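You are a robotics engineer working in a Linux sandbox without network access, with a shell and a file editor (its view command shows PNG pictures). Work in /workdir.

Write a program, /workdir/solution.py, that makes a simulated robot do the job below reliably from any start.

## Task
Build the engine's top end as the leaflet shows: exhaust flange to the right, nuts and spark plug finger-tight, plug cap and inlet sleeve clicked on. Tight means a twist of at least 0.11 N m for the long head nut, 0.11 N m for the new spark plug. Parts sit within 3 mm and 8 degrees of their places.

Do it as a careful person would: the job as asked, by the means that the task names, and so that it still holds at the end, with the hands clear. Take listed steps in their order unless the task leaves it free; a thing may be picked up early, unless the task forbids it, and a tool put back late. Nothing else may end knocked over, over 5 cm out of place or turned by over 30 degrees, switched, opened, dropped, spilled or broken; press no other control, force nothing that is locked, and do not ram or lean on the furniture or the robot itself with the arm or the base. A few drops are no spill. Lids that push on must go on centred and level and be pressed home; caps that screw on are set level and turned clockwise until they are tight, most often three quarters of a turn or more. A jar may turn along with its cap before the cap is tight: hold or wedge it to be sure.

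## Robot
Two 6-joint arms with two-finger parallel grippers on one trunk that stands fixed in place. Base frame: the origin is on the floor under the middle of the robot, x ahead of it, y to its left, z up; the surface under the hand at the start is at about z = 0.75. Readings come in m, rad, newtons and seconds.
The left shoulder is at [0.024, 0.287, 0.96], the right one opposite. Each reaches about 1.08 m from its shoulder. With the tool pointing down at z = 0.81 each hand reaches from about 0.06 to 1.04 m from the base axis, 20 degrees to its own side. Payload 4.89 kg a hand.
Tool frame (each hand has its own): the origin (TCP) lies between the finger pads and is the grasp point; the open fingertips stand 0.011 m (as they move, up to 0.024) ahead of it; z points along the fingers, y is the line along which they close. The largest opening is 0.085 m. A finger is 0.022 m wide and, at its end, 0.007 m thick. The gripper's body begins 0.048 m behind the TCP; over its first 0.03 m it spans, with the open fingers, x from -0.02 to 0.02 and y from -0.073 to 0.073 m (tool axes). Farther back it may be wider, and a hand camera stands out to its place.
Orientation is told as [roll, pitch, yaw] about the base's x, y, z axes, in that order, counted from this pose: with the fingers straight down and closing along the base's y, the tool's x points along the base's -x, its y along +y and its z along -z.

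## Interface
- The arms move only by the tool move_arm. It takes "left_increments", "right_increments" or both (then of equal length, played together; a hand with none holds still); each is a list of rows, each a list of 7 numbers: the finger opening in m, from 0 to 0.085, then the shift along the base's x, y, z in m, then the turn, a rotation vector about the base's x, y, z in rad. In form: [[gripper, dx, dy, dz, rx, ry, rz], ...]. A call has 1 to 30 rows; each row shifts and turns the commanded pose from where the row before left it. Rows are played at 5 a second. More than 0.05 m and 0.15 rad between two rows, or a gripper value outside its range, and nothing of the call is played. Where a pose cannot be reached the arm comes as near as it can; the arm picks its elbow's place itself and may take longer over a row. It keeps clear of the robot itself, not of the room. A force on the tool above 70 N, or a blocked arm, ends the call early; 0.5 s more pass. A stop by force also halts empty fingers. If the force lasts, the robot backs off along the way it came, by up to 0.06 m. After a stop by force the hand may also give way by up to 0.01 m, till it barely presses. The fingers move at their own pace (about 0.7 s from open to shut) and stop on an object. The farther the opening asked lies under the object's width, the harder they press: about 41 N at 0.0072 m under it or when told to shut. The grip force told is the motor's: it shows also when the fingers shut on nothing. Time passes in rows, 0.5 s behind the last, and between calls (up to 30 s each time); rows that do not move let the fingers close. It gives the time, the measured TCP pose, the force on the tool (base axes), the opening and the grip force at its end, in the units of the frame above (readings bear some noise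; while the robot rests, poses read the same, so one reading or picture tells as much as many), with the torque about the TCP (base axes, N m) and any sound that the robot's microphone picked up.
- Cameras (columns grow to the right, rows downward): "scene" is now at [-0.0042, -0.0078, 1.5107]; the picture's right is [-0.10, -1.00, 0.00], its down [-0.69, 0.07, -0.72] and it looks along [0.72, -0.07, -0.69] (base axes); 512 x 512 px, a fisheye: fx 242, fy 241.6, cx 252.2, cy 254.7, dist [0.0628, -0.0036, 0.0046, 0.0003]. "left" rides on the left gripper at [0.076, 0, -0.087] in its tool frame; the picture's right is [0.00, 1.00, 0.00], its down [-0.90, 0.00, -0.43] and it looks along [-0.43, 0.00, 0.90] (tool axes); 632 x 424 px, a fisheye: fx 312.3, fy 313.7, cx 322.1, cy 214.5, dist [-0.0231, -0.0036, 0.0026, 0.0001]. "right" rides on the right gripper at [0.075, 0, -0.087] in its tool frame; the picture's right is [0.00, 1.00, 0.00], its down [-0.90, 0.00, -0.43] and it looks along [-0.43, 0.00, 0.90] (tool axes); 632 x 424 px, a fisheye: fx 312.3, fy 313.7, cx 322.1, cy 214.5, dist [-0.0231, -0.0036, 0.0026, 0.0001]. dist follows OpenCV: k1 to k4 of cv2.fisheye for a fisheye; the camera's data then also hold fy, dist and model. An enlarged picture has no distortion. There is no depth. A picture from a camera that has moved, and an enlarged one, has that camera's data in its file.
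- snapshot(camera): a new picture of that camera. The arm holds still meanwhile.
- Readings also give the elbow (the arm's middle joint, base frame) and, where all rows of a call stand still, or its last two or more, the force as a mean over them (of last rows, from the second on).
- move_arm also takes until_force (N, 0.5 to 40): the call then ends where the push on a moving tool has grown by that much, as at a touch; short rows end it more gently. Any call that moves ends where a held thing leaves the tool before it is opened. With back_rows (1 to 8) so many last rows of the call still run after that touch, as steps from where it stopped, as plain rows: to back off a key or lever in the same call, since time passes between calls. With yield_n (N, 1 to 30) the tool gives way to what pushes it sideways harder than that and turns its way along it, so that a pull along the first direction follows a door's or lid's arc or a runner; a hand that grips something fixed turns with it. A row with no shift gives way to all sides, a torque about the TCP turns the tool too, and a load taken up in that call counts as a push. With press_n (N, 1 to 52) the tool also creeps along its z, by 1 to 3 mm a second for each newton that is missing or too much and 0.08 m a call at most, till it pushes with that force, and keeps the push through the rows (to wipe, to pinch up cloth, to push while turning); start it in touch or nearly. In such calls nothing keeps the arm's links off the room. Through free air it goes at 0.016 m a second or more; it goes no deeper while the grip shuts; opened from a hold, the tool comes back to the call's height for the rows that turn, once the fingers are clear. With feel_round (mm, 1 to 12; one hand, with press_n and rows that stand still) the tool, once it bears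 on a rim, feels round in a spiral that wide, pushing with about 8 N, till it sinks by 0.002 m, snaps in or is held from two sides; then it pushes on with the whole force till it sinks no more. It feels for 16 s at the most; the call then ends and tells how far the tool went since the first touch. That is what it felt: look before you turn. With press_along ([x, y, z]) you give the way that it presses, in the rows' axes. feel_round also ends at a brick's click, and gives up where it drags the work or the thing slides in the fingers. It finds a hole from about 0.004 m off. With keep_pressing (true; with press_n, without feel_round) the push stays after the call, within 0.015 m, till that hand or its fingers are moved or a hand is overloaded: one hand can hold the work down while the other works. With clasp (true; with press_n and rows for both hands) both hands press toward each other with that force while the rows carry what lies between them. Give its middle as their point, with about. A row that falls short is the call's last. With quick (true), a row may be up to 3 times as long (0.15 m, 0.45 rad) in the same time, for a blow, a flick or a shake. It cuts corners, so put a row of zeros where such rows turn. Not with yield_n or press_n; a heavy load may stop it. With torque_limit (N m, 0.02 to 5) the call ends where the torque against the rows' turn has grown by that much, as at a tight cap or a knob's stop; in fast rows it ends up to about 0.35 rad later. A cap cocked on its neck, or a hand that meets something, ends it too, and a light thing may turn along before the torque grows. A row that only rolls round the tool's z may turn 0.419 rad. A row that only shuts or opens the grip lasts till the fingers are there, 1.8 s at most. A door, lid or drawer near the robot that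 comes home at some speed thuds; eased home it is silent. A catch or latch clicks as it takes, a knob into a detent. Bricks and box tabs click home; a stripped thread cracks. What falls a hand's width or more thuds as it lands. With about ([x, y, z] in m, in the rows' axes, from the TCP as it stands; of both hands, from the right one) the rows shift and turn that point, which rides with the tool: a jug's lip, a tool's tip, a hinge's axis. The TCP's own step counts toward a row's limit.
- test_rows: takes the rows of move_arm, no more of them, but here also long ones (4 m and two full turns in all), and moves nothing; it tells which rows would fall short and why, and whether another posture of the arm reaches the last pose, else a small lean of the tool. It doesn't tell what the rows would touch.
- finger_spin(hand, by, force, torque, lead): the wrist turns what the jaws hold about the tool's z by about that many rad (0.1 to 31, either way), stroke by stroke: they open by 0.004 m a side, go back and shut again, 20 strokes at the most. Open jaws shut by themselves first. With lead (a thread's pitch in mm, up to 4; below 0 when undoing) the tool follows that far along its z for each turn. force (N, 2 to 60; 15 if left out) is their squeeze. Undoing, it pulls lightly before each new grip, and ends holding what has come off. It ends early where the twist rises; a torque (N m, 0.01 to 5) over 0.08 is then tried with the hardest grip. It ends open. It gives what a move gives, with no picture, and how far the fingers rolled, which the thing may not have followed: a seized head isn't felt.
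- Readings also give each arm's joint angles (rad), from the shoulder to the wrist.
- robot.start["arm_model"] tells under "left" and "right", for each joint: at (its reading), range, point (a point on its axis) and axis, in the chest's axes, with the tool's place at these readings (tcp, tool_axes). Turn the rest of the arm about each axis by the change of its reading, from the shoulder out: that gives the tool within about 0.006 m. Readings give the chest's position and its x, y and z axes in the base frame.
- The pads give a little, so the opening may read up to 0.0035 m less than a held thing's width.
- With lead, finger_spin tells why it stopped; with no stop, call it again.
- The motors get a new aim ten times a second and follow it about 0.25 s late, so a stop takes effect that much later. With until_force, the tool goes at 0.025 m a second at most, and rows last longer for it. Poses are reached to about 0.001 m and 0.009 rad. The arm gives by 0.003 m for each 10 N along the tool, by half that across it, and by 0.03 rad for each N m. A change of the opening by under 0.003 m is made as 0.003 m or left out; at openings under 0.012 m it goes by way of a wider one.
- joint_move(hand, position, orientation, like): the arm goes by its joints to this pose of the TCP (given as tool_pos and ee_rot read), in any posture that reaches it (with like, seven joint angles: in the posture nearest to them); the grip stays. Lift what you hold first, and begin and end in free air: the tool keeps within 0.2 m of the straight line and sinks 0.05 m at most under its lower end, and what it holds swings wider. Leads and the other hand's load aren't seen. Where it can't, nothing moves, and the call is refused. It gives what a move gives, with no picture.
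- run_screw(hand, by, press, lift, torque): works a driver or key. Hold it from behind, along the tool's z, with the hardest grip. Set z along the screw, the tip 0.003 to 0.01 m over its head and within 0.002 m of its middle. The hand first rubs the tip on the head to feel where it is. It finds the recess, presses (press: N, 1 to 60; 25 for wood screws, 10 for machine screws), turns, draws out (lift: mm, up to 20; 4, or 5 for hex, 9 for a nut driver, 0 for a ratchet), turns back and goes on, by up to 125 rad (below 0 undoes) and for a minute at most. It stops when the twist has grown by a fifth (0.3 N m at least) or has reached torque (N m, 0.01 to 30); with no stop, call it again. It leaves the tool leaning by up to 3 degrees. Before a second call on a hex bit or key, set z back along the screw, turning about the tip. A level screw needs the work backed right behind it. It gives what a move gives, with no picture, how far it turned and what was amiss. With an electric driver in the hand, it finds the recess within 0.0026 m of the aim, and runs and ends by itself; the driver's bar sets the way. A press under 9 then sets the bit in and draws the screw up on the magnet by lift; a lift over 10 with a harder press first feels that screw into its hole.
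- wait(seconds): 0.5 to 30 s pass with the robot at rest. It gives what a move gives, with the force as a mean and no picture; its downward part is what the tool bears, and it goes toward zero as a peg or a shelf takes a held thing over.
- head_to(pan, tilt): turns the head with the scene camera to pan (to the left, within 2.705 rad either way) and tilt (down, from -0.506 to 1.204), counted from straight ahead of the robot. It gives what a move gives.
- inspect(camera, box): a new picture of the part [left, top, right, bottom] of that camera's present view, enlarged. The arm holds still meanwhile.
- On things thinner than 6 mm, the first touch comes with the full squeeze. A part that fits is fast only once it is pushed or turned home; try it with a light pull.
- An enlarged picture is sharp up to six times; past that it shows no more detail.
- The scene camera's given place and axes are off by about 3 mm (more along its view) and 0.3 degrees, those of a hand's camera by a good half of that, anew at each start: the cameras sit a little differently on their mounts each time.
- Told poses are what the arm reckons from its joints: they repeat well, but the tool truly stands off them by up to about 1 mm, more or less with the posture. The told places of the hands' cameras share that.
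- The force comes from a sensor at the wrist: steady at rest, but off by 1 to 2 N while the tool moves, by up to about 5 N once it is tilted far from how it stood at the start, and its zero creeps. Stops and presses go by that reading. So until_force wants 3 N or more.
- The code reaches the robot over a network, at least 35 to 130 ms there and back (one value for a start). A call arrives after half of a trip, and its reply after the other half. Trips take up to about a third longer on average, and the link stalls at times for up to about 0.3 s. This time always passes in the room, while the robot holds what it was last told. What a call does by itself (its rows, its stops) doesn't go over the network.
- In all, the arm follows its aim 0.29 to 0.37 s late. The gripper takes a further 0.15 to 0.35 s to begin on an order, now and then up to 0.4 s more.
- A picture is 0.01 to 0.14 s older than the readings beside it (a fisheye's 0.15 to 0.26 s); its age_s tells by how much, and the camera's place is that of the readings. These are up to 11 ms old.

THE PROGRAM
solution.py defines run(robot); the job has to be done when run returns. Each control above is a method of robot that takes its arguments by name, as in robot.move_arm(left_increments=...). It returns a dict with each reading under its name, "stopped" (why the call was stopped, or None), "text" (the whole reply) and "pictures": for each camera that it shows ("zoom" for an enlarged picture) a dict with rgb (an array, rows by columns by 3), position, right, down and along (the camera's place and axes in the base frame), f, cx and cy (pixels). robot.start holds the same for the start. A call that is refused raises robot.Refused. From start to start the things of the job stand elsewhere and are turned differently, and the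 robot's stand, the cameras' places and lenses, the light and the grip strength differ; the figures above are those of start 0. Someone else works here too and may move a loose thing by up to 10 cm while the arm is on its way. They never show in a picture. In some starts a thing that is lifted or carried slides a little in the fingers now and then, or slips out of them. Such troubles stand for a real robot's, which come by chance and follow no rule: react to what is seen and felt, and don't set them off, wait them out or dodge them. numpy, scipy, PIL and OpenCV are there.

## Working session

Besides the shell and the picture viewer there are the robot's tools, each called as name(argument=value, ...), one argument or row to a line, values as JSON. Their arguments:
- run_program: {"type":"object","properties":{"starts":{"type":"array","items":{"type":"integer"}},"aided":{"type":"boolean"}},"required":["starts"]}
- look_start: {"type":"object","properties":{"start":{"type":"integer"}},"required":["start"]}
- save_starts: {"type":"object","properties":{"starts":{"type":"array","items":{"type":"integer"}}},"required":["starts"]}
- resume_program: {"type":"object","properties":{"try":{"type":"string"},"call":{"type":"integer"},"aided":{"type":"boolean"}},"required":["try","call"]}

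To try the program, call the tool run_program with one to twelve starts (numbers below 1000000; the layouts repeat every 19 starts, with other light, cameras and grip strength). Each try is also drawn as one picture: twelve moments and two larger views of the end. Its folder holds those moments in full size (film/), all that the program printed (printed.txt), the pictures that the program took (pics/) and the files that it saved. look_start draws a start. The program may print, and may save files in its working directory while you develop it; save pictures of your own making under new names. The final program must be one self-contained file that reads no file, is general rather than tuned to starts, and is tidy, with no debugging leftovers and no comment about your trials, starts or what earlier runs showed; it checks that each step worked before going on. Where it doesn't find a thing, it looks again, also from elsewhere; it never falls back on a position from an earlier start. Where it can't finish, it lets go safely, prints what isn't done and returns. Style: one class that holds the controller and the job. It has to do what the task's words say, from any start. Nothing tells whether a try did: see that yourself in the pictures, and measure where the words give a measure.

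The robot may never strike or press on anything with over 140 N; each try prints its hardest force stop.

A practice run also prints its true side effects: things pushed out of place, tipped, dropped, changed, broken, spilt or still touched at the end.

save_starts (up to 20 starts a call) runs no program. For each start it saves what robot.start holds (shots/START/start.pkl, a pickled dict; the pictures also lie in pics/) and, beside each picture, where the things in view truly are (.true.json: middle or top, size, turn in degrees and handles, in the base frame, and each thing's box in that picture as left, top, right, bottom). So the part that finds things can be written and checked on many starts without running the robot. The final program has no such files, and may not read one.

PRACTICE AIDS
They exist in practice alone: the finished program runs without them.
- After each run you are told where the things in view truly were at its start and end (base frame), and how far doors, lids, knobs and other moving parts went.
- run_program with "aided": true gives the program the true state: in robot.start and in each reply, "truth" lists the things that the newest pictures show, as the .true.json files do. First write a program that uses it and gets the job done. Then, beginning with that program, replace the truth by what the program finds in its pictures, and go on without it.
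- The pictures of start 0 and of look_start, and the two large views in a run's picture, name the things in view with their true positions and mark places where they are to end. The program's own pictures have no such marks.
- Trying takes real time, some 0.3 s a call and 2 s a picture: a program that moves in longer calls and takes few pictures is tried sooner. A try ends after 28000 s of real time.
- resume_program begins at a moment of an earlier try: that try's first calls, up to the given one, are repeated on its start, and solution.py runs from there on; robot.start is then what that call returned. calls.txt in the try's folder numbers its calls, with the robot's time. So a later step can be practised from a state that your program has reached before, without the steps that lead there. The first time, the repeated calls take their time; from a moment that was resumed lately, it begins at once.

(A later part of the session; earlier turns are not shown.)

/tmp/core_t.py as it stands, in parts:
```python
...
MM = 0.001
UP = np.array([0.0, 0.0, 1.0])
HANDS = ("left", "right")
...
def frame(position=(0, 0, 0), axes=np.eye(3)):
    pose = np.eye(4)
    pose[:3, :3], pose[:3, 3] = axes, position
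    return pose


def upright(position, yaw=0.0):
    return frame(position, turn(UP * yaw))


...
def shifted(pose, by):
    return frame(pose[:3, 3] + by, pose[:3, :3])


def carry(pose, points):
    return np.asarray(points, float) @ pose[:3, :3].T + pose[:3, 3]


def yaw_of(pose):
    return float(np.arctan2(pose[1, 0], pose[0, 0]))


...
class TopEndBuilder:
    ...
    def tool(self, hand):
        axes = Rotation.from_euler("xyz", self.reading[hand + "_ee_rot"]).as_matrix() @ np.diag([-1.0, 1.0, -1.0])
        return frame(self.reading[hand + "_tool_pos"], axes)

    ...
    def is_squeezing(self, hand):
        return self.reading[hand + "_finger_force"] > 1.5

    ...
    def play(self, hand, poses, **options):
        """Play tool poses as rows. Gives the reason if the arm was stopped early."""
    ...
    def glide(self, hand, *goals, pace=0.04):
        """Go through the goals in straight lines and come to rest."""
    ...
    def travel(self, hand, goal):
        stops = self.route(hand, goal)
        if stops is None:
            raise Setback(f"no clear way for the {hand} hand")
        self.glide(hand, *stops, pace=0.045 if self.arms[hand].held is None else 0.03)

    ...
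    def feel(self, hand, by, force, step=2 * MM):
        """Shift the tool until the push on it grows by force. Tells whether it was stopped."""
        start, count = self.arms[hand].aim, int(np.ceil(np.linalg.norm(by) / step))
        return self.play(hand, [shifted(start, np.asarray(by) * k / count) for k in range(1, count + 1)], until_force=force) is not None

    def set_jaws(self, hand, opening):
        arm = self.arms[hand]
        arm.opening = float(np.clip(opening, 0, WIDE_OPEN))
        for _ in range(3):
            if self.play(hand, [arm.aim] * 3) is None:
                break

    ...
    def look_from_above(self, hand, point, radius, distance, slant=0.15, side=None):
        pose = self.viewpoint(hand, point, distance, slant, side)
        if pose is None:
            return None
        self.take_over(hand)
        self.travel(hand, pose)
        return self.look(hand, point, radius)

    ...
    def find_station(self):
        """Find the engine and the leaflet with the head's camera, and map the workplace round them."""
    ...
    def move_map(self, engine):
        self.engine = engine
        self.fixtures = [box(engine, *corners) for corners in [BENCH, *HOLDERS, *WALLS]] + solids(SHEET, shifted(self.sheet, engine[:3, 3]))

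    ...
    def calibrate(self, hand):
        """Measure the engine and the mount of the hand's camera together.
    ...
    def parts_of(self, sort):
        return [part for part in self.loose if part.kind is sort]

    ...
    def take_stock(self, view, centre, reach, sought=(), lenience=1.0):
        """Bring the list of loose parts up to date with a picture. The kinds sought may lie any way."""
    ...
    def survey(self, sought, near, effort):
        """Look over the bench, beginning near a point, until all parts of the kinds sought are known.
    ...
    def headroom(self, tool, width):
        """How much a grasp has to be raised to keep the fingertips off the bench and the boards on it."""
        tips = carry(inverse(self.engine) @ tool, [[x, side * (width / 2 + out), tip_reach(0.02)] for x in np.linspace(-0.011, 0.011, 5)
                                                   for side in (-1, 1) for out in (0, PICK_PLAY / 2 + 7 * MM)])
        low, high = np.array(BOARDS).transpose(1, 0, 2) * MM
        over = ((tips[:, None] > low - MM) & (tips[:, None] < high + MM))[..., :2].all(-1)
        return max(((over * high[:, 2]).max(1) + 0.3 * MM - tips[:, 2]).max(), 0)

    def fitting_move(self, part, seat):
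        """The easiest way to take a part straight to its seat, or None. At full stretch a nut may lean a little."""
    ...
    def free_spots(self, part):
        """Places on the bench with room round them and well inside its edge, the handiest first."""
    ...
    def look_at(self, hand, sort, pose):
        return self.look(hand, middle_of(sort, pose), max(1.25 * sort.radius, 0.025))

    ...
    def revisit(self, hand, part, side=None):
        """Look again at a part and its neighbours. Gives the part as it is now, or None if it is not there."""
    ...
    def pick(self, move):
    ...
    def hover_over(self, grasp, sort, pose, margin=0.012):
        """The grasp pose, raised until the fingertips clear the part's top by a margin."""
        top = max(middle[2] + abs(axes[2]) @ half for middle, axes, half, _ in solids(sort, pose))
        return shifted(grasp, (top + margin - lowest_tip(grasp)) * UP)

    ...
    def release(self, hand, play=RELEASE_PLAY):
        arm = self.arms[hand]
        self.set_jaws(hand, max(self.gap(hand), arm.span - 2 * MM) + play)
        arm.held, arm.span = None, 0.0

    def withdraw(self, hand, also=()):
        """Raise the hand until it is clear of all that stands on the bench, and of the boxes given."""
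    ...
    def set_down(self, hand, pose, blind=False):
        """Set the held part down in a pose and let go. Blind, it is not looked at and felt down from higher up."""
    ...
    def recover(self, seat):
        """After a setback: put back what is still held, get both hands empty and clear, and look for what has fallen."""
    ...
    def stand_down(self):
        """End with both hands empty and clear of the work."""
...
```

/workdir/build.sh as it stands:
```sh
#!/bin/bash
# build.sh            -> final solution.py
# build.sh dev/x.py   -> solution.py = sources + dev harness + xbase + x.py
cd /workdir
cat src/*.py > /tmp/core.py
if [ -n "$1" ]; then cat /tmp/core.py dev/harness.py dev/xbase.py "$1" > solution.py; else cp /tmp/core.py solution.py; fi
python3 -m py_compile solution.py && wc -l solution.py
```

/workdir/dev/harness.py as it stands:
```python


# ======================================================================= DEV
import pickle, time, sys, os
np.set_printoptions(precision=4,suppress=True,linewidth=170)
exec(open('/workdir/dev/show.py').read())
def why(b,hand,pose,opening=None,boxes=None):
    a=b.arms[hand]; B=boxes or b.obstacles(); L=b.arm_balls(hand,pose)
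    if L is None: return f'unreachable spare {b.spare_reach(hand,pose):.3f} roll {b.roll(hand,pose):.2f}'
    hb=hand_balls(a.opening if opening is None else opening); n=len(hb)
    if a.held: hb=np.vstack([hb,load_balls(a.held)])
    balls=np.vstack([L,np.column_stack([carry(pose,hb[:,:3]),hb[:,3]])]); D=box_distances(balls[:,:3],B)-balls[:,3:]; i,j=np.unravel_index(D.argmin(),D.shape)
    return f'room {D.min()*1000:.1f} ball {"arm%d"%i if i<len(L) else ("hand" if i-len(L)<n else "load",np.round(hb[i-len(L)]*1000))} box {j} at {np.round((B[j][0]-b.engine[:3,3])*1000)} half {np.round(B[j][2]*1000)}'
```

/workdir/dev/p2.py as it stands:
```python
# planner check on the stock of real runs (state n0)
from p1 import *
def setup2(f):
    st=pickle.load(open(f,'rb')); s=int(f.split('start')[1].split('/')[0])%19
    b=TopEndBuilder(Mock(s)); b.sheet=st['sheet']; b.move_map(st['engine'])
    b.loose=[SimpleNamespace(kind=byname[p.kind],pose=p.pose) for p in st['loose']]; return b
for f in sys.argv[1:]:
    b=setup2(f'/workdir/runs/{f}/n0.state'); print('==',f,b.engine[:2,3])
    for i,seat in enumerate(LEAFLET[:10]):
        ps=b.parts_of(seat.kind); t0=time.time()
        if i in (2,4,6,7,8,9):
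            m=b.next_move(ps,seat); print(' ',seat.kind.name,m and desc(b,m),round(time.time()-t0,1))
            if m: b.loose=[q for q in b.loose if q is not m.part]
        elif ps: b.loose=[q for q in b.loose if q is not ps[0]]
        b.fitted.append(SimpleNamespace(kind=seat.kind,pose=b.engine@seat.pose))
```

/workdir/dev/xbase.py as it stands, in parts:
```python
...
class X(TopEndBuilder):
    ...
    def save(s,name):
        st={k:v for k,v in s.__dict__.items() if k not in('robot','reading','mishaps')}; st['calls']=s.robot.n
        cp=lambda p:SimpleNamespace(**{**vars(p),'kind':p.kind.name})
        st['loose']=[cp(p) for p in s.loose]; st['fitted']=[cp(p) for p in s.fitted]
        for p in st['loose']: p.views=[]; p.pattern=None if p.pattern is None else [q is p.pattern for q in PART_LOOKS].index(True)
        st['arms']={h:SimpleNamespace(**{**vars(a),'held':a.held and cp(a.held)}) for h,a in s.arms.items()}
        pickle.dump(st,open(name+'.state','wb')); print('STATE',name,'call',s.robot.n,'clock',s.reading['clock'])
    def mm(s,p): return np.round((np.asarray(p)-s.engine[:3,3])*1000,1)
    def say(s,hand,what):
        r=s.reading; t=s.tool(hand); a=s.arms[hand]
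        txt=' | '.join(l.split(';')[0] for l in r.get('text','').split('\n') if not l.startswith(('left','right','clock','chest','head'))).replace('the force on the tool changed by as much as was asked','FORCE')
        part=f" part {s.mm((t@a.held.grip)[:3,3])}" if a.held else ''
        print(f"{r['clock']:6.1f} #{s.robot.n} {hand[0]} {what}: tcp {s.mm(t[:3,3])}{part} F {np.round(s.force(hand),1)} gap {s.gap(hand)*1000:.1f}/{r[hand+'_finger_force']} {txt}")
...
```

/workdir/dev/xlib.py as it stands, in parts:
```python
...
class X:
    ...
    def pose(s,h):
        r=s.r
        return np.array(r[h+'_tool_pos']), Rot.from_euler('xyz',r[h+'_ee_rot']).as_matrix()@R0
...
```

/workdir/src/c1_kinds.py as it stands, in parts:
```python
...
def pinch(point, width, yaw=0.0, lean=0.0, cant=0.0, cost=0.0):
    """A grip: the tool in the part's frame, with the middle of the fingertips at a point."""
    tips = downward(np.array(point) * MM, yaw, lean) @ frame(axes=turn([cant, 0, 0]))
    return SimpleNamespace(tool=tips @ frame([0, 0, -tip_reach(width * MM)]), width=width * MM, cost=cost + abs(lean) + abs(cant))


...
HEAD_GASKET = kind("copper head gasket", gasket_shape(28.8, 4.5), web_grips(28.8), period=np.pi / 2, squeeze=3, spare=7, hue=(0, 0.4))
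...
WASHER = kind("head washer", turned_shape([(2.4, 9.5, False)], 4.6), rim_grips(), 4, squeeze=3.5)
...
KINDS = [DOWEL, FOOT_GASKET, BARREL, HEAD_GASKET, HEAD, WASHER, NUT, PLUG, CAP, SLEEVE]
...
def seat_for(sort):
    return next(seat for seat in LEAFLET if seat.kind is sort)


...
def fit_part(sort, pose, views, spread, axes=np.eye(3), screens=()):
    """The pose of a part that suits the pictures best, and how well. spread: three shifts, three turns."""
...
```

```bash
cd /workdir; cat > dev/x_wash.py <<'EOF'
def run(robot):
    b=X(robot); b.find_station()
    for hand in HANDS:
        b.calibrate(hand); b.move_map(b.arms[hand].engine)
    b.last_seen=carry(b.engine,[-0.08,-0.46,0]); b.survey(KINDS,b.last_seen,0)
    b.save('n0')
    for sort,n in ((WASHER,6),(HEAD_GASKET,4)):
        seat=seat_for(sort); part=b.parts_of(sort)[0]; spot=b.free_spots(part)[0]; print('SPOT',b.mm(spot))
        for k in range(n):
            print('-----',sort.name,k)
            try:
                m=b.fitting_move(part,seat)
                part=b.revisit(m.hand,part,yaw_of(m.start@m.grip.tool))
                m=b.fitting_move(part,seat); b.pick(m)
                b.set_down(m.hand,upright(spot,yaw_of(m.start)))
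            except Setback as e:
                print('SETBACK',e); b.recover(seat)
            except AttributeError as e: print('NOPLAN',e); break
            ps=b.parts_of(sort)
            if not ps: break
            part=min(ps,key=lambda p:np.linalg.norm(p.pose[:3,3]-spot))
    b.stand_down()
EOF
./build.sh dev/x_wash.py
```

```text
2006 solution.py
```

run_program(
  starts=[23,5],
)

```text
start 23: the program ran to its end; ended at 358 s after 163 calls; force stops 1, the hardest at 70 N; side effects: none; picture: runs/028_start23/film.png
truly, at the start (base frame, m): green foot gasket middle [0.805, 0.215, 0.763], turned -90.0 degrees; cylinder barrel middle [0.697, 0.062, 0.785], turned -75.0 degrees; copper head gasket middle [0.683, 0.214, 0.763], turned -89.0 degrees; cylinder head middle [0.84, 0.075, 0.765], turned 1.0 degrees; hollow dowel middle [0.773, -0.449, 0.758], turned -127.0 degrees; hollow dowel middle [0.841, -0.271, 0.758], turned 63.0 degrees; head washer middle [0.743, -0.268, 0.763], turned -90.0 degrees; head washer middle [0.651, -0.268, 0.763], turned -90.0 degrees; head washer middle [0.693, -0.268, 0.763], turned -92.0 degrees; head washer middle [0.789, -0.268, 0.763], turned -90.0 degrees; long head nut middle [0.66, -0.374, 0.756], turned -165.0 degrees; long head nut middle [0.722, -0.333, 0.762], turned -82.0 degrees; long head nut middle [0.842, -0.315, 0.756], turned -44.0 degrees; long head nut middle [0.79, -0.363, 0.756], turned -98.0 degrees; new spark plug middle [0.711, -0.436, 0.76], turned -88.0 degrees; red plug cap middle [0.885, -0.395, 0.76], turned -5.0 degrees
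truly, at the end (base frame, m): green foot gasket middle [0.805, 0.215, 0.763], turned -90.0 degrees; cylinder barrel middle [0.697, 0.062, 0.785], turned -75.0 degrees; copper head gasket middle [0.681, 0.22, 0.763], turned -89.0 degrees; cylinder head middle [0.84, 0.075, 0.765], turned 1.0 degrees; hollow dowel middle [0.773, -0.449, 0.758], turned -127.0 degrees; hollow dowel middle [0.841, -0.271, 0.758], turned 63.0 degrees; head washer middle [0.743, -0.268, 0.763], turned -90.0 degrees; head washer middle [0.651, -0.268, 0.763], turned -90.0 degrees; head washer middle [0.703, -0.376, 0.751], turned -90.0 degrees; head washer middle [0.789, -0.268, 0.763], turned -90.0 degrees; long head nut middle [0.66, -0.374, 0.756], turned -165.0 degrees; long head nut middle [0.722, -0.333, 0.762], turned -82.0 degrees; long head nut middle [0.842, -0.315, 0.756], turned -44.0 degrees; long head nut middle [0.79, -0.363, 0.756], turned -98.0 degrees; new spark plug middle [0.711, -0.436, 0.76], turned -88.0 degrees; red plug cap middle [0.885, -0.395, 0.76], turned -5.0 degrees
7 1. ] gap 17.9/20.0 stops so far: 1, the hardest at 70 N | stopped in row 26 (left hand): FORCE
 274.1 #122 l jaws 22.9: tcp [-131.   338.1   30.7] part [-95.1 337.9  11.5] F [0.2 0.6 0.8] gap 23.1/0.1 stops so far: 1, the hardest at 70 N
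----- copper head gasket 2
    stock 035 at [-95. 337.] + -
    fit 036_gasket_measure q 1.00 d [-0.7 -2.6 -0.3] t [-0.  -0.   1.2]
  pick copper head gasket left at [-95.6 338.7  12.4] lean 0 w 18/27 cost 0.6 -> seat
    fit 037_gasket_measure q 0.96 d [-0.4  0.2 -0.4] t [-0. -0. -0.]
 289.5 #130 l until_force=6: tcp [-132.4  338.    29.6] F [0.2 0.4 1. ] gap 27.6/0.0 stops so far: 1, the hardest at 70 N
 292.7 #132 l jaws 15.4: tcp [-132.4  338.    29.9] F [0.2 0.7 1.1] gap 17.9/19.6 stops so far: 1, the hardest at 70 N
    fit 038_gasket_check_grip q 0.90 d [-0.8 -0.6  0.4] t [-0.1 -0.2 -0.2]
TRAVEL FAIL room 21.8 ball ('hand', array([ 8., 11., 21.,  4.])) box 4 at [-31. 356.   6.] half [115.   4.   6.] -> unreachable spare -0.264 roll -0.66
SETBACK no clear way for the left hand
 305.9 #139 l until_force=3: tcp [-132.1  338.9   30.1] part [-96.4 339.   11.1] F [-0.2  0.2  0.8] gap 17.9/20.1 stops so far: 1, the hardest at 70 N | stopped in row 26 (left hand): FORCE
 308.9 #141 l jaws 22.9: tcp [-131.9  339.2   30.8] part [-96.2 339.3  11.8] F [0.1 0.2 0.2] gap 23.1/0.0 stops so far: 1, the hardest at 70 N
----- copper head gasket 3
    stock 039 at [-96. 339.] + -
    fit 040_gasket_measure q 1.00 d [-0.6 -2.7 -0.3] t [-0.  -0.   1.5]
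  pick copper head gasket left at [-96.7 340.2  12.4] lean 9 w 18/27 cost 0.7 -> seat
    fit 041_gasket_measure q 0.89 d [ 1.9  0.2 -0.6] t [-0.  0. -0.]
 331.7 #150 l until_force=6: tcp [-130.3  336.8   30.3] F [ 0.5 -0.1  0.8] gap 27.6/0.1 stops so far: 1, the hardest at 70 N
 335.1 #152 l jaws 15.4: tcp [-130.4  336.8   30.3] F [0.4 0.  0.9] gap 18.5/19.6 stops so far: 1, the hardest at 70 N
    fit 042_gasket_check_grip q 0.86 d [ 0.2 -0.2  0.2] t [0.1 0.  0. ]
TRAVEL FAIL room 24.1 ball ('hand', array([ -8., -11.,  21.,   4.])) box 4 at [-31. 356.   6.] half [115.   4.   6.] -> unreachable spare -0.296 roll 2.51
SETBACK no clear way for the left hand
 348.2 #159 l until_force=3: tcp [-130.6  337.5   30.2] part [-94.7 340.9  10.8] F [-0.2  0.6  0.6] gap 18.5/20.2 stops so far: 1, the hardest at 70 N | stopped in row 25 (left hand): FORCE
 351.1 #161 l jaws 23.5: tcp [-130.5  337.6   31.2] part [-94.6 341.   11.8] F [-0.1  0.5  0.4] gap 23.7/0.0 stops so far: 1, the hardest at 70 N

start 5: the program ran to its end; ended at 467 s after 223 calls; force stops 1, the hardest at 70 N; side effects: none; picture: runs/028_start5/film.png
truly, at the start (base frame, m): green foot gasket middle [0.805, 0.215, 0.763], turned -90.0 degrees; cylinder barrel middle [0.69, 0.047, 0.785], turned -94.0 degrees; copper head gasket middle [0.682, 0.215, 0.763], turned -90.0 degrees; cylinder head middle [0.839, 0.05, 0.765], turned -19.0 degrees; hollow dowel middle [0.857, -0.312, 0.758], turned -47.0 degrees; hollow dowel middle [0.655, -0.514, 0.758], turned 158.0 degrees; head washer middle [0.743, -0.268, 0.763], turned -90.0 degrees; head washer middle [0.651, -0.268, 0.763], turned -90.0 degrees; head washer middle [0.697, -0.268, 0.763], turned -90.0 degrees; head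 washer middle [0.789, -0.268, 0.763], turned -90.0 degrees; long head nut middle [0.635, -0.188, 0.756], turned -81.0 degrees; long head nut middle [0.838, -0.402, 0.756], turned 163.0 degrees; long head nut middle [0.888, -0.209, 0.756], turned -26.0 degrees; long head nut middle [0.753, -0.362, 0.756], turned -139.0 degrees; new spark plug middle [0.629, -0.438, 0.76], turned 136.0 degrees; red plug cap middle [0.693, -0.332, 0.76], turned -167.0 degrees
truly, at the end (base frame, m): green foot gasket middle [0.805, 0.215, 0.763], turned -90.0 degrees; cylinder barrel middle [0.69, 0.047, 0.785], turned -94.0 degrees; copper head gasket middle [0.677, 0.212, 0.763], turned -91.0 degrees; cylinder head middle [0.839, 0.05, 0.765], turned -19.0 degrees; hollow dowel middle [0.857, -0.312, 0.758], turned -47.0 degrees; hollow dowel middle [0.655, -0.514, 0.758], turned 158.0 degrees; head washer middle [0.743, -0.268, 0.763], turned -90.0 degrees; head washer middle [0.651, -0.268, 0.763], turned -90.0 degrees; head washer middle [0.805, -0.338, 0.751], turned -86.0 degrees; head washer middle [0.789, -0.268, 0.763], turned -90.0 degrees; long head nut middle [0.635, -0.188, 0.756], turned -81.0 degrees; long head nut middle [0.838, -0.402, 0.756], turned 163.0 degrees; long head nut middle [0.753, -0.362, 0.756], turned -139.0 degrees; new spark plug middle [0.629, -0.438, 0.76], turned 136.0 degrees; red plug cap middle [0.693, -0.332, 0.76], turned -167.0 degrees; inlet sleeve middle [0.787, -0.518, 0.766], turned 80.0 degrees
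1 0.4] gap 18.0/20.5 stops so far: 1, the hardest at 70 N | stopped in row 25 (left hand): FORCE
 391.9 #183 l jaws 23.0: tcp [-128.8  333.9   31.2] part [-93.2 333.8  12.7] F [0.7 0.4 0.6] gap 23.2/0.1 stops so far: 1, the hardest at 70 N
----- copper head gasket 2
    stock 049 at [-93. 334.] + -
    fit 050_gasket_measure q 1.00 d [ 0.7 -0.7  0.2] t [-0.  -0.  -0.8]
  pick copper head gasket left at [-94.4 333.   12.9] lean 0 w 18/27 cost 0.5 -> seat
    fit 051_gasket_measure q 0.98 d [0.  0.3 0.1] t [-0. -0. -0.]
 407.6 #191 l until_force=6: tcp [-129.7  333.9   29.6] F [ 0.5 -0.1  0.5] gap 27.6/0.0 stops so far: 1, the hardest at 70 N
 410.6 #193 l jaws 15.4: tcp [-129.7  333.9   29.9] F [0.8 0.  0. ] gap 18.0/19.5 stops so far: 1, the hardest at 70 N
    fit 052_gasket_check_grip q 0.91 d [-0.   0.5  0. ] t [-0.2 -0.2  0.3]
TRAVEL FAIL room 24.1 ball ('hand', array([-8., 11., 21.,  4.])) box 3 at [-30. 312.   6.] half [115.   4.   6.] -> unreachable spare -0.305 roll -0.84
SETBACK no clear way for the left hand
 423.2 #200 l until_force=3: tcp [-129.8  334.2   29.8] part [-94.  333.7  11.9] F [0.5 0.8 0.3] gap 18.0/20.0 stops so far: 1, the hardest at 70 N | stopped in row 25 (left hand): FORCE
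 426.4 #202 l jaws 23.0: tcp [-129.9  334.2   30.6] part [-94.1 333.7  12.7] F [ 0.7  0.3 -0.4] gap 23.2/0.0 stops so far: 1, the hardest at 70 N
----- copper head gasket 3
    stock 053 at [-94. 333.] + -
    fit 054_gasket_measure q 1.00 d [-1.  -2.7  0.1] t [-0.  -0.   1.3]
  pick copper head gasket left at [-95.4 332.6  12.9] lean 0 w 18/27 cost 0.5 -> seat
    fit 055_gasket_measure q 0.97 d [-0.   0.4  0.2] t [-0. -0. -0.]
 442.3 #210 l until_force=6: tcp [-131.6  333.2   30.2] F [0.  0.2 0.3] gap 27.3/0.1 stops so far: 1, the hardest at 70 N
 445.5 #212 l jaws 15.4: tcp [-131.5  333.2   30.5] F [ 0.  -0.2  0.6] gap 18.3/19.6 stops so far: 1, the hardest at 70 N
    fit 056_gasket_check_grip q 0.88 d [-0.3 -0.2 -0. ] t [-0.2 -0.2  0.8]
TRAVEL FAIL room 24.1 ball ('hand', array([-8., 11., 21.,  4.])) box 3 at [-30. 312.   6.] half [115.   4.   6.] -> unreachable spare -0.304 roll -0.83
SETBACK no clear way for the left hand
 458.1 #219 l until_force=3: tcp [-131.9  332.2   30.2] part [-96.  332.4  12. ] F [-0.2  0.   0.4] gap 18.3/20.1 stops so far: 1, the hardest at 70 N | stopped in row 25 (left hand): FORCE
 460.9 #221 l jaws 23.3: tcp [-131.5  332.1   31.1] part [-95.8 332.4  12.5] F [ 0.2  0.  -0.6] gap 23.2/0.2 stops so far: 1, the hardest at 70 N
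```

```bash
cd /workdir; for s in 23 5; do echo "#### $s"; awk '/SPOT/{c++} c==1' runs/028_start$s/printed.txt | cut -c1-250 | sed 's/stops so far: 1, the hardest at 70 N//'; done
```

```text
#### 23
SPOT [-109.2 -200.4    0. ]
----- head washer 0
    stock 011 at [ -81. -150.] + - nut[-59, -204]1.0
    fit 012_washer_measure q 0.88 d [ 0.  -0.7 -0.1] t [-0.  0.  0.]
  pick head washer right at [ -82.2 -149.    13.1] lean 0 w 19/28 cost 0.3 -> seat
    fit 013_washer_measure q 0.89 d [ 0.1  0.7 -0.1] t [-0.  0. -0.]
 134.2 #47 r until_force=6: tcp [ -88.6 -148.    32. ] F [ 0.4  0.1 -0.1] gap 28.3/0.1 
 137.1 #49 r jaws 15.5: tcp [ -88.6 -148.    32.1] F [0.  0.1 0.2] gap 18.9/19.6 
    fit 014_washer_check_grip q 0.83 d [-0.1 -0.   0.1] t [-0.   0.4 -0. ]
    fit 015_washer_check_grip q 0.88 d [-0.3 -0.1 -0.1] t [-0.   0.3 -0. ]
 144.9 #55 r until_force=3: tcp [-116.7 -199.8   23.1] part [-109.6 -200.2    2.8] F [ 0.1 -0.3  0.8] gap 18.9/18.4 stopped in row 5 (right hand): FORCE
 147.9 #57 r jaws 23.9: tcp [-116.5 -199.6   24.2] part [-109.3 -200.     3.9] F [ 0.1  0.  -0.1] gap 24.1/0.1 
----- head washer 1
    stock 016 at [-109. -200.] + -
    fit 017_washer_measure q 0.80 d [-0.6 -0.  -0.1] t [-0.  0. -0.]
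  pick head washer right at [-109.  -200.5    1.1] lean 0 w 19/28 cost 1.9 -> seat
    fit 018_washer_measure q 0.79 d [-0.2  0.5 -0.1] t [-0.  0. -0.]
 163.5 #65 r until_force=6: tcp [-112.1 -206.1   22.4] F [-0.9  0.   4.9] gap 28.3/0.6 
 166.5 #67 r jaws 15.5: tcp [-111.9 -206.3   23.3] F [-2.5  0.3  8. ] gap 18.9/17.5 
 167.6 #68 r : tcp [-112.  -206.2   25.4] part [-109.3 -199.9    1.9] F [-1.7 -0.1  6.2] gap 13.3/0.1  | stopped in row 3 (right hand): the force on the tool passed its limit at 70 N (the readings are from after th
SETBACK the right arm stopped in row 3 (right hand): the force on the tool passed its limit at 70 N (the readings are from after the stop); the commanded pose is now the measured one
 170.8 #70 r jaws 22.0: tcp [-112.  -206.2   25.6] part [-109.4 -200.     2.1] F [-0.2 -0.3 -0.3] gap 22.0/0.1 
    stock 019 at [-109. -200.] + washer[-106, -202]1.6 -
----- head washer 2
    stock 020 at [-106. -202.] + -
    fit 021_washer_measure q 0.79 d [-0.5 -0.2 -0.1] t [-0. -0.  0.]
  pick head washer right at [-106.5 -202.5    1.1] lean 0 w 19/28 cost 1.9 -> seat
    fit 022_washer_measure q 0.00 d [0. 0. 0.] t [0. 0. 0.]
    fit 023_washer_measure q 0.00 d [0. 0. 0.] t [0. 0. 0.]
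SETBACK the head washer is not as it was seen
 192.6 #80 r jaws 32.6: tcp [-113.8 -202.4   36.3] F [0.  0.1 0.4] gap 32.8/0.1 
----- head washer 3
    stock 024 at [-106. -202.] + washer[-71, -258]2.1 - washer[-106, -202]1.8
    fit 025_washer_measure q 0.00 d [0. 0. 0.] t [0. 0. 0.]
    fit 026_washer_measure q 0.00 d [0. 0. 0.] t [0. 0. 0.]
NOPLAN 'NoneType' object has no attribute 'pose'
#### 5
SPOT [  30.1 -220.     0. ]
----- head washer 0
    stock 011 at [ -77. -148.] + -
    fit 012_washer_measure q 0.62 d [-0.  -0.1 -0. ] t [-0. -0.  0.]
  pick head washer right at [ -76.8 -148.1   13.2] lean 0 w 19/28 cost 0.3 -> seat
    fit 013_washer_measure q 0.89 d [-0.3 -0.2 -0.2] t [-0.  0.  0.]
 132.2 #47 r until_force=6: tcp [ -83.6 -148.    33.3] F [0.  0.3 0.5] gap 27.9/0.1 
 135.0 #49 r jaws 15.5: tcp [ -83.5 -148.    33.4] F [0.  0.5 0.7] gap 18.9/20.9 
    fit 014_washer_check_grip q 0.78 d [-0.3  0.2 -0.1] t [-0.   0.2  0. ]
    fit 015_washer_check_grip q 0.70 d [0.1 0.2 0.2] t [ 0. -0.  0.]
 142.7 #55 r until_force=3: tcp [  23.6 -219.7   23.8] part [  30.3 -219.6    2.1] F [0.1 0.  0.5] gap 18.9/20.6 stopped in row 6 (right hand): FORCE
 145.5 #57 r jaws 23.9: tcp [  23.9 -219.7   25. ] part [  30.6 -219.6    3.3] F [-0.1  0.  -0.1] gap 23.9/0.1 
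----- head washer 1
    stock 016 at [  30. -220.] + nut[104, -102]1.4 - nut[48, -285]1.3 nut[51, -274]1.1
    fit 017_washer_measure q 0.58 d [-0.7 -0.2 -0. ] t [ 0. -0.  0.]
  pick head washer right at [  30.3 -219.4    1.2] lean 0 w 19/28 cost 1.8 -> seat
    fit 018_washer_measure q 0.80 d [-0.  -0.  -0.1] t [-0.  0. -0.]
 159.8 #65 r until_force=6: tcp [  37.3 -219.5   23.1] F [-0.4  0.2  0.8] gap 28.5/0.1 stopped in row 6 (right hand): FORCE
 162.7 #67 r jaws 15.5: tcp [  37.4 -219.7   23.9] F [-0.4  0.3  2.9] gap 18.9/19.4 
 163.6 #68 r : tcp [  37.3 -219.3   37.1] part [  30.2 -219.    13. ] F [0.2 0.4 0.2] gap 13.3/0.1 stopped in row 3 (right hand): the held thing left the tool
SETBACK the right arm stopped in row 3 (right hand): the held thing left the tool; the commanded pose is now the measured one
 166.4 #70 r jaws 22.0: tcp [  37.3 -219.4   37. ] part [  30.2 -219.1   12.9] F [ 0.2  0.6 -0.2] gap 21.7/0.1 
    stock 019 at [  30. -219.] + washer[31, -220]1.5 - washer[-31, -148]1.2
    stock 020 at [ 120. -210.] + - washer[16, -148]1.7 nut[104, -101]1.4
    stock 021 at [120. -10.] + washer[16, -148]1.9 -
    stock 022 at [-100.  -10.] + washer[-30, -148]1.7 -
----- head washer 2
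    stock 023 at [  30. -220.] + nut[104, -102]1.4 -
    fit 024_washer_measure q 0.59 d [-0.7  0.  -0. ] t [-0. -0.  0.]
  pick head washer right at [  30.6 -219.5    1.2] lean 0 w 19/28 cost 1.8 -> seat
    fit 025_washer_measure q 0.79 d [-0.4 -0.1 -0.1] t [0. 0. 0.]
 207.8 #86 r until_force=6: tcp [  36.7 -219.9   23.2] F [-0.1  0.2  0.9] gap 28.5/0.1 stopped in row 6 (right hand): FORCE
 210.6 #88 r : tcp [  37.1 -218.9   26.1] F [0.4 0.2 1.1] gap 12.1/0.0  | stopped in row 3 (right hand): the force on the tool passed its limit at 70 N (the readings are from after the stop)
 211.9 #89 r jaws 15.5: tcp [  37.1 -218.9   26.1] F [0.2 0.1 0. ] gap 15.2/0.0 
SETBACK the fingers did not close on the head washer
 214.5 #91 r jaws 22.0: tcp [  37.1 -218.9   26.2] F [ 0.1  0.3 -0.2] gap 22.0/0.3 
----- head washer 3
    stock 026 at [  31. -220.] + -
    fit 027_washer_measure q 0.57 d [-0.6  0.2 -0. ] t [-0. -0. -0.]
  pick head washer right at [  30.8 -219.2    1.2] lean 0 w 19/28 cost 1.8 -> seat
    fit 028_washer_measure q 0.81 d [-0.1  0.1 -0.1] t [ 0.  0. -0.]
 228.6 #99 r until_force=6: tcp [  38.4 -219.6   23.2] F [-1.6  0.   6. ] gap 27.6/0.1 
 231.8 #101 r jaws 15.5: tcp [  38.7 -219.5   23.6] F [-1.   0.1  6.7] gap 18.9/19.8 
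    fit 029_washer_check_grip q 0.70 d [-0.4 -0.3 -0.1] t [-0.   0.3  0. ]
    fit 030_washer_check_grip q 0.75 d [-0.1 -0.1  0.1] t [-0.   0.1  0. ]
 238.8 #107 r until_force=3: tcp [  37.9 -220.6   23.8] part [  30.6 -220.6   -0. ] F [-0.2  0.4  1. ] gap 18.9/19.6  | stopped in row 8 (right hand): FORCE
 241.8 #109 r jaws 23.9: tcp [  38.2 -220.7   24.7] part [  30.9 -220.7    0.9] F [0.  0.3 0.4] gap 23.9/0.0 
----- head washer 4
    stock 031 at [  30. -220.] + nut[101, -108]1.4 - nut[104, -102]1.4
    fit 032_washer_measure q 0.57 d [-0.4 -0.5 -0. ] t [-0. -0.  0.]
  pick head washer right at [  30.6 -220.4    1.2] lean 0 w 19/28 cost 1.8 -> seat
    fit 033_washer_measure q 0.78 d [-0.1 -0.  -0.1] t [0. 0. 0.]
 255.8 #117 r until_force=6: tcp [  37.6 -220.2   23.1] F [-0.4  0.2  0.5] gap 28.5/0.0  | stopped in row 6 (right hand): FORCE
 258.8 #119 r jaws 15.5: tcp [  37.7 -220.4   23.9] F [-0.5  0.2  2.8] gap 18.9/19.4 
 259.7 #120 r : tcp [  37.7 -220.1   37.2] part [  30.6 -220.2   13.1] F [-0.1  0.4  0.1] gap 12.1/0.1  | stopped in row 3 (right hand): the held thing left the tool
SETBACK the right arm stopped in row 3 (right hand): the held thing left the tool; the commanded pose is now the measured one
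 262.3 #122 r jaws 22.0: tcp [  37.7 -220.2   37.1] part [  30.5 -220.3   13. ] F [-0.2  0.1 -0.4] gap 22.0/0.0 
    stock 034 at [  30. -220.] + nut[104, -100]1.4 washer[32, -217]1.4 - nut[101, -108]1.4 washer[-32, -148]1.1
    stock 035 at [ 120. -210.] + - washer[16, -148]1.7 nut[104, -100]1.4
    stock 036 at [120. -10.] + washer[16, -148]2.0 -
    stock 037 at [-100.  -10.] + washer[-30, -148]1.8 -
----- head washer 5
    stock 038 at [  31. -217.] + nut[101, -108]1.4 -
    fit 039_washer_measure q 0.58 d [-0.1 -0.1 -0. ] t [-0. -0.  0.]
  pick head washer right at [  31.2 -217.2    1.2] lean 0 w 19/28 cost 1.8 -> seat
    fit 040_washer_measure q 0.79 d [ 0.   0.2 -0.1] t [-0.  0. -0.]
 303.8 #138 r until_force=6: tcp [  38.  -217.2   23.2] F [-0.5  0.3  0.8] gap 28.5/0.2  | stopped in row 6 (right hand): FORCE
 306.9 #140 r : tcp [  38.3 -216.9   26. ] F [0.2 0.5 0.8] gap 15.5/0.0  | stopped in row 3 (right hand): the held thing left the tool
 308.2 #141 r jaws 15.5: tcp [  38.5 -216.9   26. ] F [ 0.1  0.3 -0.4] gap 15.5/0.0 
SETBACK the fingers did not close on the head washer
 311.1 #143 r jaws 22.0: tcp [  38.5 -216.9   26. ] F [ 0.   0.3 -0.2] gap 21.7/0.0 
```

```bash
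cd /workdir; cat > dev/x_wash.py <<'EOF'
def flat_try(b,hand,sort,pose,pre,squeeze,aside,lean,width,grip):
    arm=b.arms[hand]; arm.opening=width+6*MM
    yaw=yaw_of(pose)
    b.travel(hand,b.hover_over(pose@grip.tool,sort,pose))
    view=b.look_at(hand,sort,pose); p2,q=fit_part(sort,pose,[view],[2*MM,2*MM,.3*MM,0,0,.04*(sort is not WASHER)])
    if q<.5: return None,None
    pose=p2; tool=pose@grip.tool; grasp=shifted(tool,b.headroom(tool,width)*UP)
    b.glide(hand,shifted(grasp,2*MM*UP),pace=.015)
    b.play(hand,[arm.aim]*(8 if pre>10 else 6),press_n=pre,press_along=[0,0,-1])
    arm.opening=width-squeeze*MM
    b.play(hand,[arm.aim]*7,press_n=pre,press_along=[0,0,-1])
    if b.is_squeezing(hand):
        b.play(hand,[shifted(arm.aim,k*4*MM*UP) for k in (1,2,3,4,4,4,4,4,4,4,4,4,4,4)]); b.say(hand,'lifted')
    ok=b.is_squeezing(hand)
    if ok:
        view=b.look_at(hand,sort,shifted(pose,.012*UP)); fit_part(sort,shifted(pose,(b.tool(hand)-grasp)[2,3]*UP),[view],[MM,MM,MM,.05,.05,0])
        b.feel(hand,-.02*UP,3,2*MM)
    b.set_jaws(hand,width+6*MM); b.glide(hand,shifted(arm.aim,.012*UP))
    print('RESULT',sort.name,'pre',pre,'squeeze',squeeze,'aside',aside,'lean',lean,ok)
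    return ok,pose
def run(robot):
    b=X(robot); b.find_station(); hand='right'
    b.calibrate(hand); b.move_map(b.arms[hand].engine)
    for y in (-.2,-.42):
        p=carry(b.engine,[-.02,y,0]); b.take_stock(b.look_from_above(hand,p,.17,.35,.22,np.pi),p,.14)
    sort=WASHER; seat=seat_for(sort); pose=None
    V=[(15,3.5,7,0),(15,1.5,7,0),(30,3.5,7,0),(15,3.5,0,0),(15,12,7,0),(5,1.5,7,0),(15,3.5,9,.12),(5,1.5,0,0),(15,3.5,9,-.12)]
    for pre,squeeze,aside,lean in V*2:
        try:
            if pose is None:
                ps=[p for p in b.parts_of(sort) if p.pose[2,3]>b.engine[2,3]+.008]
                if not ps: break
                part=ps[0]; spot=b.free_spots(part)[0]; m=b.fitting_move(part,seat); b.pick(m)
                pose=upright(spot,yaw_of(m.start)); b.set_down(hand,pose); yaw=yaw_of(m.start@m.grip.tool)
                pose=upright(spot,yaw)
            grip=pinch((0,0,1.2),19,0,lean); grip.tool=grip.tool@frame(np.array([aside,0,4.2])*MM)
            b.loose[-1].pose=pose
            ok,pose=flat_try(b,hand,sort,pose,pre,squeeze,aside,lean,19*MM,grip)
        except Setback as e:
            print('SETBACK',e); b.release(hand); b.withdraw(hand); pose=None
    b.stand_down()
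EOF
./build.sh dev/x_wash.py
```

```text
2025 solution.py
```

run_program(
  starts=[23,5],
)

```text
start 23: the program ran to its end; ended at 189 s after 99 calls; force stops 3, the hardest at 84 N; side effects: none; picture: runs/029_start23/film.png
truly, at the start (base frame, m): green foot gasket middle [0.805, 0.215, 0.763], turned -90.0 degrees; cylinder barrel middle [0.697, 0.062, 0.785], turned -75.0 degrees; copper head gasket middle [0.683, 0.214, 0.763], turned -89.0 degrees; cylinder head middle [0.84, 0.075, 0.765], turned 1.0 degrees; hollow dowel middle [0.773, -0.449, 0.758], turned -127.0 degrees; hollow dowel middle [0.841, -0.271, 0.758], turned 63.0 degrees; head washer middle [0.743, -0.268, 0.763], turned -90.0 degrees; head washer middle [0.651, -0.268, 0.763], turned -90.0 degrees; head washer middle [0.693, -0.268, 0.763], turned -92.0 degrees; head washer middle [0.789, -0.268, 0.763], turned -90.0 degrees; long head nut middle [0.66, -0.374, 0.756], turned -165.0 degrees; long head nut middle [0.722, -0.333, 0.762], turned -82.0 degrees; long head nut middle [0.842, -0.315, 0.756], turned -44.0 degrees; long head nut middle [0.79, -0.363, 0.756], turned -98.0 degrees; new spark plug middle [0.711, -0.436, 0.76], turned -88.0 degrees; red plug cap middle [0.885, -0.395, 0.76], turned -5.0 degrees
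truly, at the end (base frame, m): green foot gasket middle [0.805, 0.215, 0.763], turned -90.0 degrees; cylinder barrel middle [0.708, 0.109, 0.785], turned -74.0 degrees; copper head gasket middle [0.683, 0.214, 0.763], turned -89.0 degrees; cylinder head middle [0.84, 0.075, 0.765], turned 1.0 degrees; hollow dowel middle [0.773, -0.449, 0.758], turned -127.0 degrees; hollow dowel middle [0.841, -0.271, 0.758], turned 63.0 degrees; head washer middle [0.708, -0.049, 0.756], turned 74.0 degrees; head washer middle [0.667, -0.313, 0.751], turned -83.0 degrees; head washer middle [0.663, 0.023, 0.751], turned -91.0 degrees; head washer middle [0.593, -0.079, 0.751], turned -155.0 degrees; long head nut middle [0.66, -0.374, 0.756], turned -165.0 degrees; long head nut middle [0.722, -0.333, 0.762], turned -82.0 degrees; long head nut middle [0.842, -0.315, 0.756], turned -44.0 degrees; long head nut middle [0.79, -0.363, 0.756], turned -98.0 degrees; new spark plug middle [0.711, -0.436, 0.76], turned -88.0 degrees; red plug cap middle [0.885, -0.395, 0.76], turned -5.0 degrees
CE
 139.4 #69 r jaws 25.0: tcp [-109.8 -200.    23. ] F [ 0.3  0.  -0.4] gap 24.8/0.0 stops so far: 2, the hardest at 84 N
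RESULT head washer pre 15 squeeze 3.5 aside 0 lean 0 True
    fit 014_washer_flat_try q 0.75 d [ 0.2 -0.2 -0. ] t [0. 0. 0.]
 146.3 #74 r press_n=15: tcp [-116.7 -200.1   22.6] F [-4.4  0.  15.2] gap 25.2/0.6 stops so far: 2, the hardest at 84 N
 149.2 #75 r press_n=15: tcp [-116.4 -199.9   23.1] F [-4.1 -2.6 15.1] gap 18.9/42.1 stops so far: 2, the hardest at 84 N
 150.6 #76 r : tcp [-116.6 -200.1   31.4] F [ 0.1  0.  -0.2] gap 6.4/0.1 stops so far: 2, the hardest at 84 N | stopped in row 4 (right hand): the held thing left the tool
 150.6 #76 r lifted: tcp [-116.6 -200.1   31.4] F [ 0.1  0.  -0.2] gap 6.4/0.1 stops so far: 2, the hardest at 84 N | stopped in row 4 (right hand): the held thing left the tool
 152.3 #77 r jaws 25.0: tcp [-116.7 -200.3   31.3] F [-0.1 -0.1 -0.8] gap 25.6/0.1 stops so far: 2, the hardest at 84 N
RESULT head washer pre 15 squeeze 12 aside 7 lean 0 False
    fit 015_washer_flat_try q 0.16 d [0.7 1.7 0. ] t [0. 0. 0.]
  pick head washer right at [ -81.7 -148.9   13.2] lean 0 w 19/28 cost 0.3 -> seat
    fit 016_washer_measure q 0.88 d [-0.4  0.6 -0.2] t [-0.  0. -0.]
 162.1 #84 r until_force=6: tcp [ -89.1 -147.9   32.7] F [ 0.2 -0.4  0.2] gap 28.3/0.0 stops so far: 2, the hardest at 84 N
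 165.1 #86 r jaws 15.5: tcp [ -89.  -147.8   32.6] F [ 0.1 -0.3  0.3] gap 18.9/19.7 stops so far: 2, the hardest at 84 N
    fit 017_washer_check_grip q 0.78 d [0.1 0.2 0.2] t [-0.   0.2 -0. ]
    fit 018_washer_check_grip q 0.81 d [-0.2  0.   0.1] t [-0.   0.3 -0. ]
 174.7 #92 r until_force=3: tcp [-117.3  160.7   48.4] part [-109.8  160.9   27.5] F [-4.4 -4.6  2.9] gap 18.9/19.8 stops so far: 2, the hardest at 84 N | stopped in row 1 (right hand): FORCE
 178.3 #94 r jaws 23.9: tcp [-117.7  160.    48.2] part [-110.2  160.1   27.3] F [-2.7 -5.7  0.7] gap 23.7/0.1 stops so far: 2, the hardest at 84 N
 181.6 #96 r : tcp [-121.1  160.9   41. ] F [-2.7 -1.7  1.5] gap 26.0/0.1 stops so far: 3, the hardest at 84 N | stopped in row 3 (right hand): the force on the tool passed its limit at 70 N (the readings are from after the stop)
SETBACK the right arm stopped in row 3 (right hand): the force on the tool passed its limit at 70 N (the readings are from after the stop); the commanded pose is now the measured one
 183.2 #97 r jaws 31.0: tcp [-121.4  160.7   40.9] F [-1.2 -1.4 -0.6] gap 30.8/0.0 stops so far: 3, the hardest at 84 N

start 5: the program ran to its end; ended at 243 s after 127 calls; force stops 1, the hardest at 86 N; side effects: en barrel on the floor; picture: runs/029_start5/film.png
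truly, at the start (base frame, m): green foot gasket middle [0.805, 0.215, 0.763], turned -90.0 degrees; cylinder barrel middle [0.69, 0.047, 0.785], turned -94.0 degrees; copper head gasket middle [0.682, 0.215, 0.763], turned -90.0 degrees; cylinder head middle [0.839, 0.05, 0.765], turned -19.0 degrees; hollow dowel middle [0.857, -0.312, 0.758], turned -47.0 degrees; hollow dowel middle [0.655, -0.514, 0.758], turned 158.0 degrees; head washer middle [0.743, -0.268, 0.763], turned -90.0 degrees; head washer middle [0.651, -0.268, 0.763], turned -90.0 degrees; head washer middle [0.697, -0.268, 0.763], turned -90.0 degrees; head washer middle [0.789, -0.268, 0.763], turned -90.0 degrees; long head nut middle [0.635, -0.188, 0.756], turned -81.0 degrees; long head nut middle [0.838, -0.402, 0.756], turned 163.0 degrees; long head nut middle [0.888, -0.209, 0.756], turned -26.0 degrees; long head nut middle [0.753, -0.362, 0.756], turned -139.0 degrees; new spark plug middle [0.629, -0.438, 0.76], turned 136.0 degrees; red plug cap middle [0.693, -0.332, 0.76], turned -167.0 degrees
truly, at the end (base frame, m): green foot gasket middle [0.805, 0.215, 0.763], turned -90.0 degrees; cylinder barrel middle [0.521, 0.015, 0.035], turned 39.0 degrees; copper head gasket middle [0.682, 0.215, 0.763], turned -90.0 degrees; cylinder head middle [0.839, 0.05, 0.765], turned -19.0 degrees; hollow dowel middle [0.857, -0.312, 0.758], turned -47.0 degrees; hollow dowel middle [0.655, -0.514, 0.758], turned 158.0 degrees; head washer middle [0.667, 0.024, 0.751], turned -37.0 degrees; head washer middle [0.651, -0.268, 0.763], turned -90.0 degrees; head washer middle [0.697, -0.268, 0.763], turned -90.0 degrees; head washer middle [0.867, -0.246, 0.751], turned -97.0 degrees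; long head nut middle [0.679, -0.243, 0.756], turned -61.0 degrees; long head nut middle [0.838, -0.402, 0.756], turned 163.0 degrees; long head nut middle [0.888, -0.209, 0.756], turned -26.0 degrees; long head nut middle [0.753, -0.362, 0.756], turned -139.0 degrees; new spark plug middle [0.629, -0.438, 0.76], turned 136.0 degrees; red plug cap middle [0.693, -0.332, 0.76], turned -167.0 degrees
s it was seen
 187.9 #101 r jaws 39.4: tcp [-132.9 -145.1   73.6] F [-17.    4.8  57.4] gap 43.7/13.5 stops so far: 1, the hardest at 86 N
  pick head washer right at [-123.8 -148.    13.2] lean 0 w 19/28 cost 0.3 -> seat
    fit 025_washer_measure q 0.11 d [-0.4  0.4 -0. ] t [0. 0. 0.]
    fit 026_washer_measure q 0.07 d [-0.6  0.5 -1.5] t [ 0.7  1.4 -0. ]
SETBACK the head washer is not as it was seen
 195.5 #105 r jaws 39.7: tcp [-133.4 -144.9   73.1] F [-17.4   3.8  55. ] gap 43.7/11.3 stops so far: 1, the hardest at 86 N
  pick head washer right at [-123.8 -148.    13.2] lean 0 w 19/28 cost 0.3 -> seat
    fit 027_washer_measure q 0.12 d [-1.3 -0.1 -0.1] t [-0. -0.  0.]
    fit 028_washer_measure q 0.08 d [-1.   0.3 -2.3] t [-0.2  0.6  0. ]
SETBACK the head washer is not as it was seen
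 203.2 #109 r jaws 40.3: tcp [-133.4 -144.7   72.7] F [-17.    4.9  55.4] gap 44.3/13.5 stops so far: 1, the hardest at 86 N
  pick head washer right at [-123.8 -148.    13.2] lean 0 w 19/28 cost 0.3 -> seat
    fit 029_washer_measure q 0.12 d [-0.5  0.4 -0.1] t [0. 0. 0.]
    fit 030_washer_measure q 0.07 d [-1.2  0.6 -2.8] t [-0.1 -0.1  0. ]
SETBACK the head washer is not as it was seen
 210.5 #113 r jaws 40.7: tcp [-133.6 -144.7   72.5] F [-19.1   4.7  55.8] gap 45.0/13.5 stops so far: 1, the hardest at 86 N
  pick head washer right at [-123.8 -148.    13.2] lean 0 w 19/28 cost 0.3 -> seat
    fit 031_washer_measure q 0.10 d [-0.9 -0.2 -0.1] t [-0.  0. -0.]
    fit 032_washer_measure q 0.07 d [-0.9  0.4 -2.3] t [0.5 1.  0. ]
SETBACK the head washer is not as it was seen
 218.2 #117 r jaws 41.0: tcp [-133.8 -144.6   72.4] F [-18.9   4.9  53.4] gap 45.0/13.3 stops so far: 1, the hardest at 86 N
  pick head washer right at [-123.8 -148.    13.2] lean 0 w 19/28 cost 0.3 -> seat
    fit 033_washer_measure q 0.11 d [-0.8 -0.1 -0.1] t [ 0. -0.  0.]
    fit 034_washer_measure q 0.06 d [-0.9  0.2 -2. ] t [ 0.7  0.3 -0. ]
SETBACK the head washer is not as it was seen
 229.7 #121 r jaws 41.3: tcp [-133.7 -144.5   72.1] F [-18.7   4.8  53.5] gap 45.6/13.4 stops so far: 1, the hardest at 86 N
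  pick head washer right at [-123.8 -148.    13.2] lean 0 w 19/28 cost 0.3 -> seat
    fit 035_washer_measure q 0.11 d [-0.7 -0.2 -0.1] t [ 0. -0. -0.]
    fit 036_washer_measure q 0.07 d [-0.8  0.1 -2. ] t [ 0.4  0.3 -0. ]
SETBACK the head washer is not as it was seen
 237.7 #125 r jaws 42.2: tcp [-133.9 -144.    71.7] F [-19.3   6.3  54.1] gap 45.9/14.0 stops so far: 1, the hardest at 86 N
```

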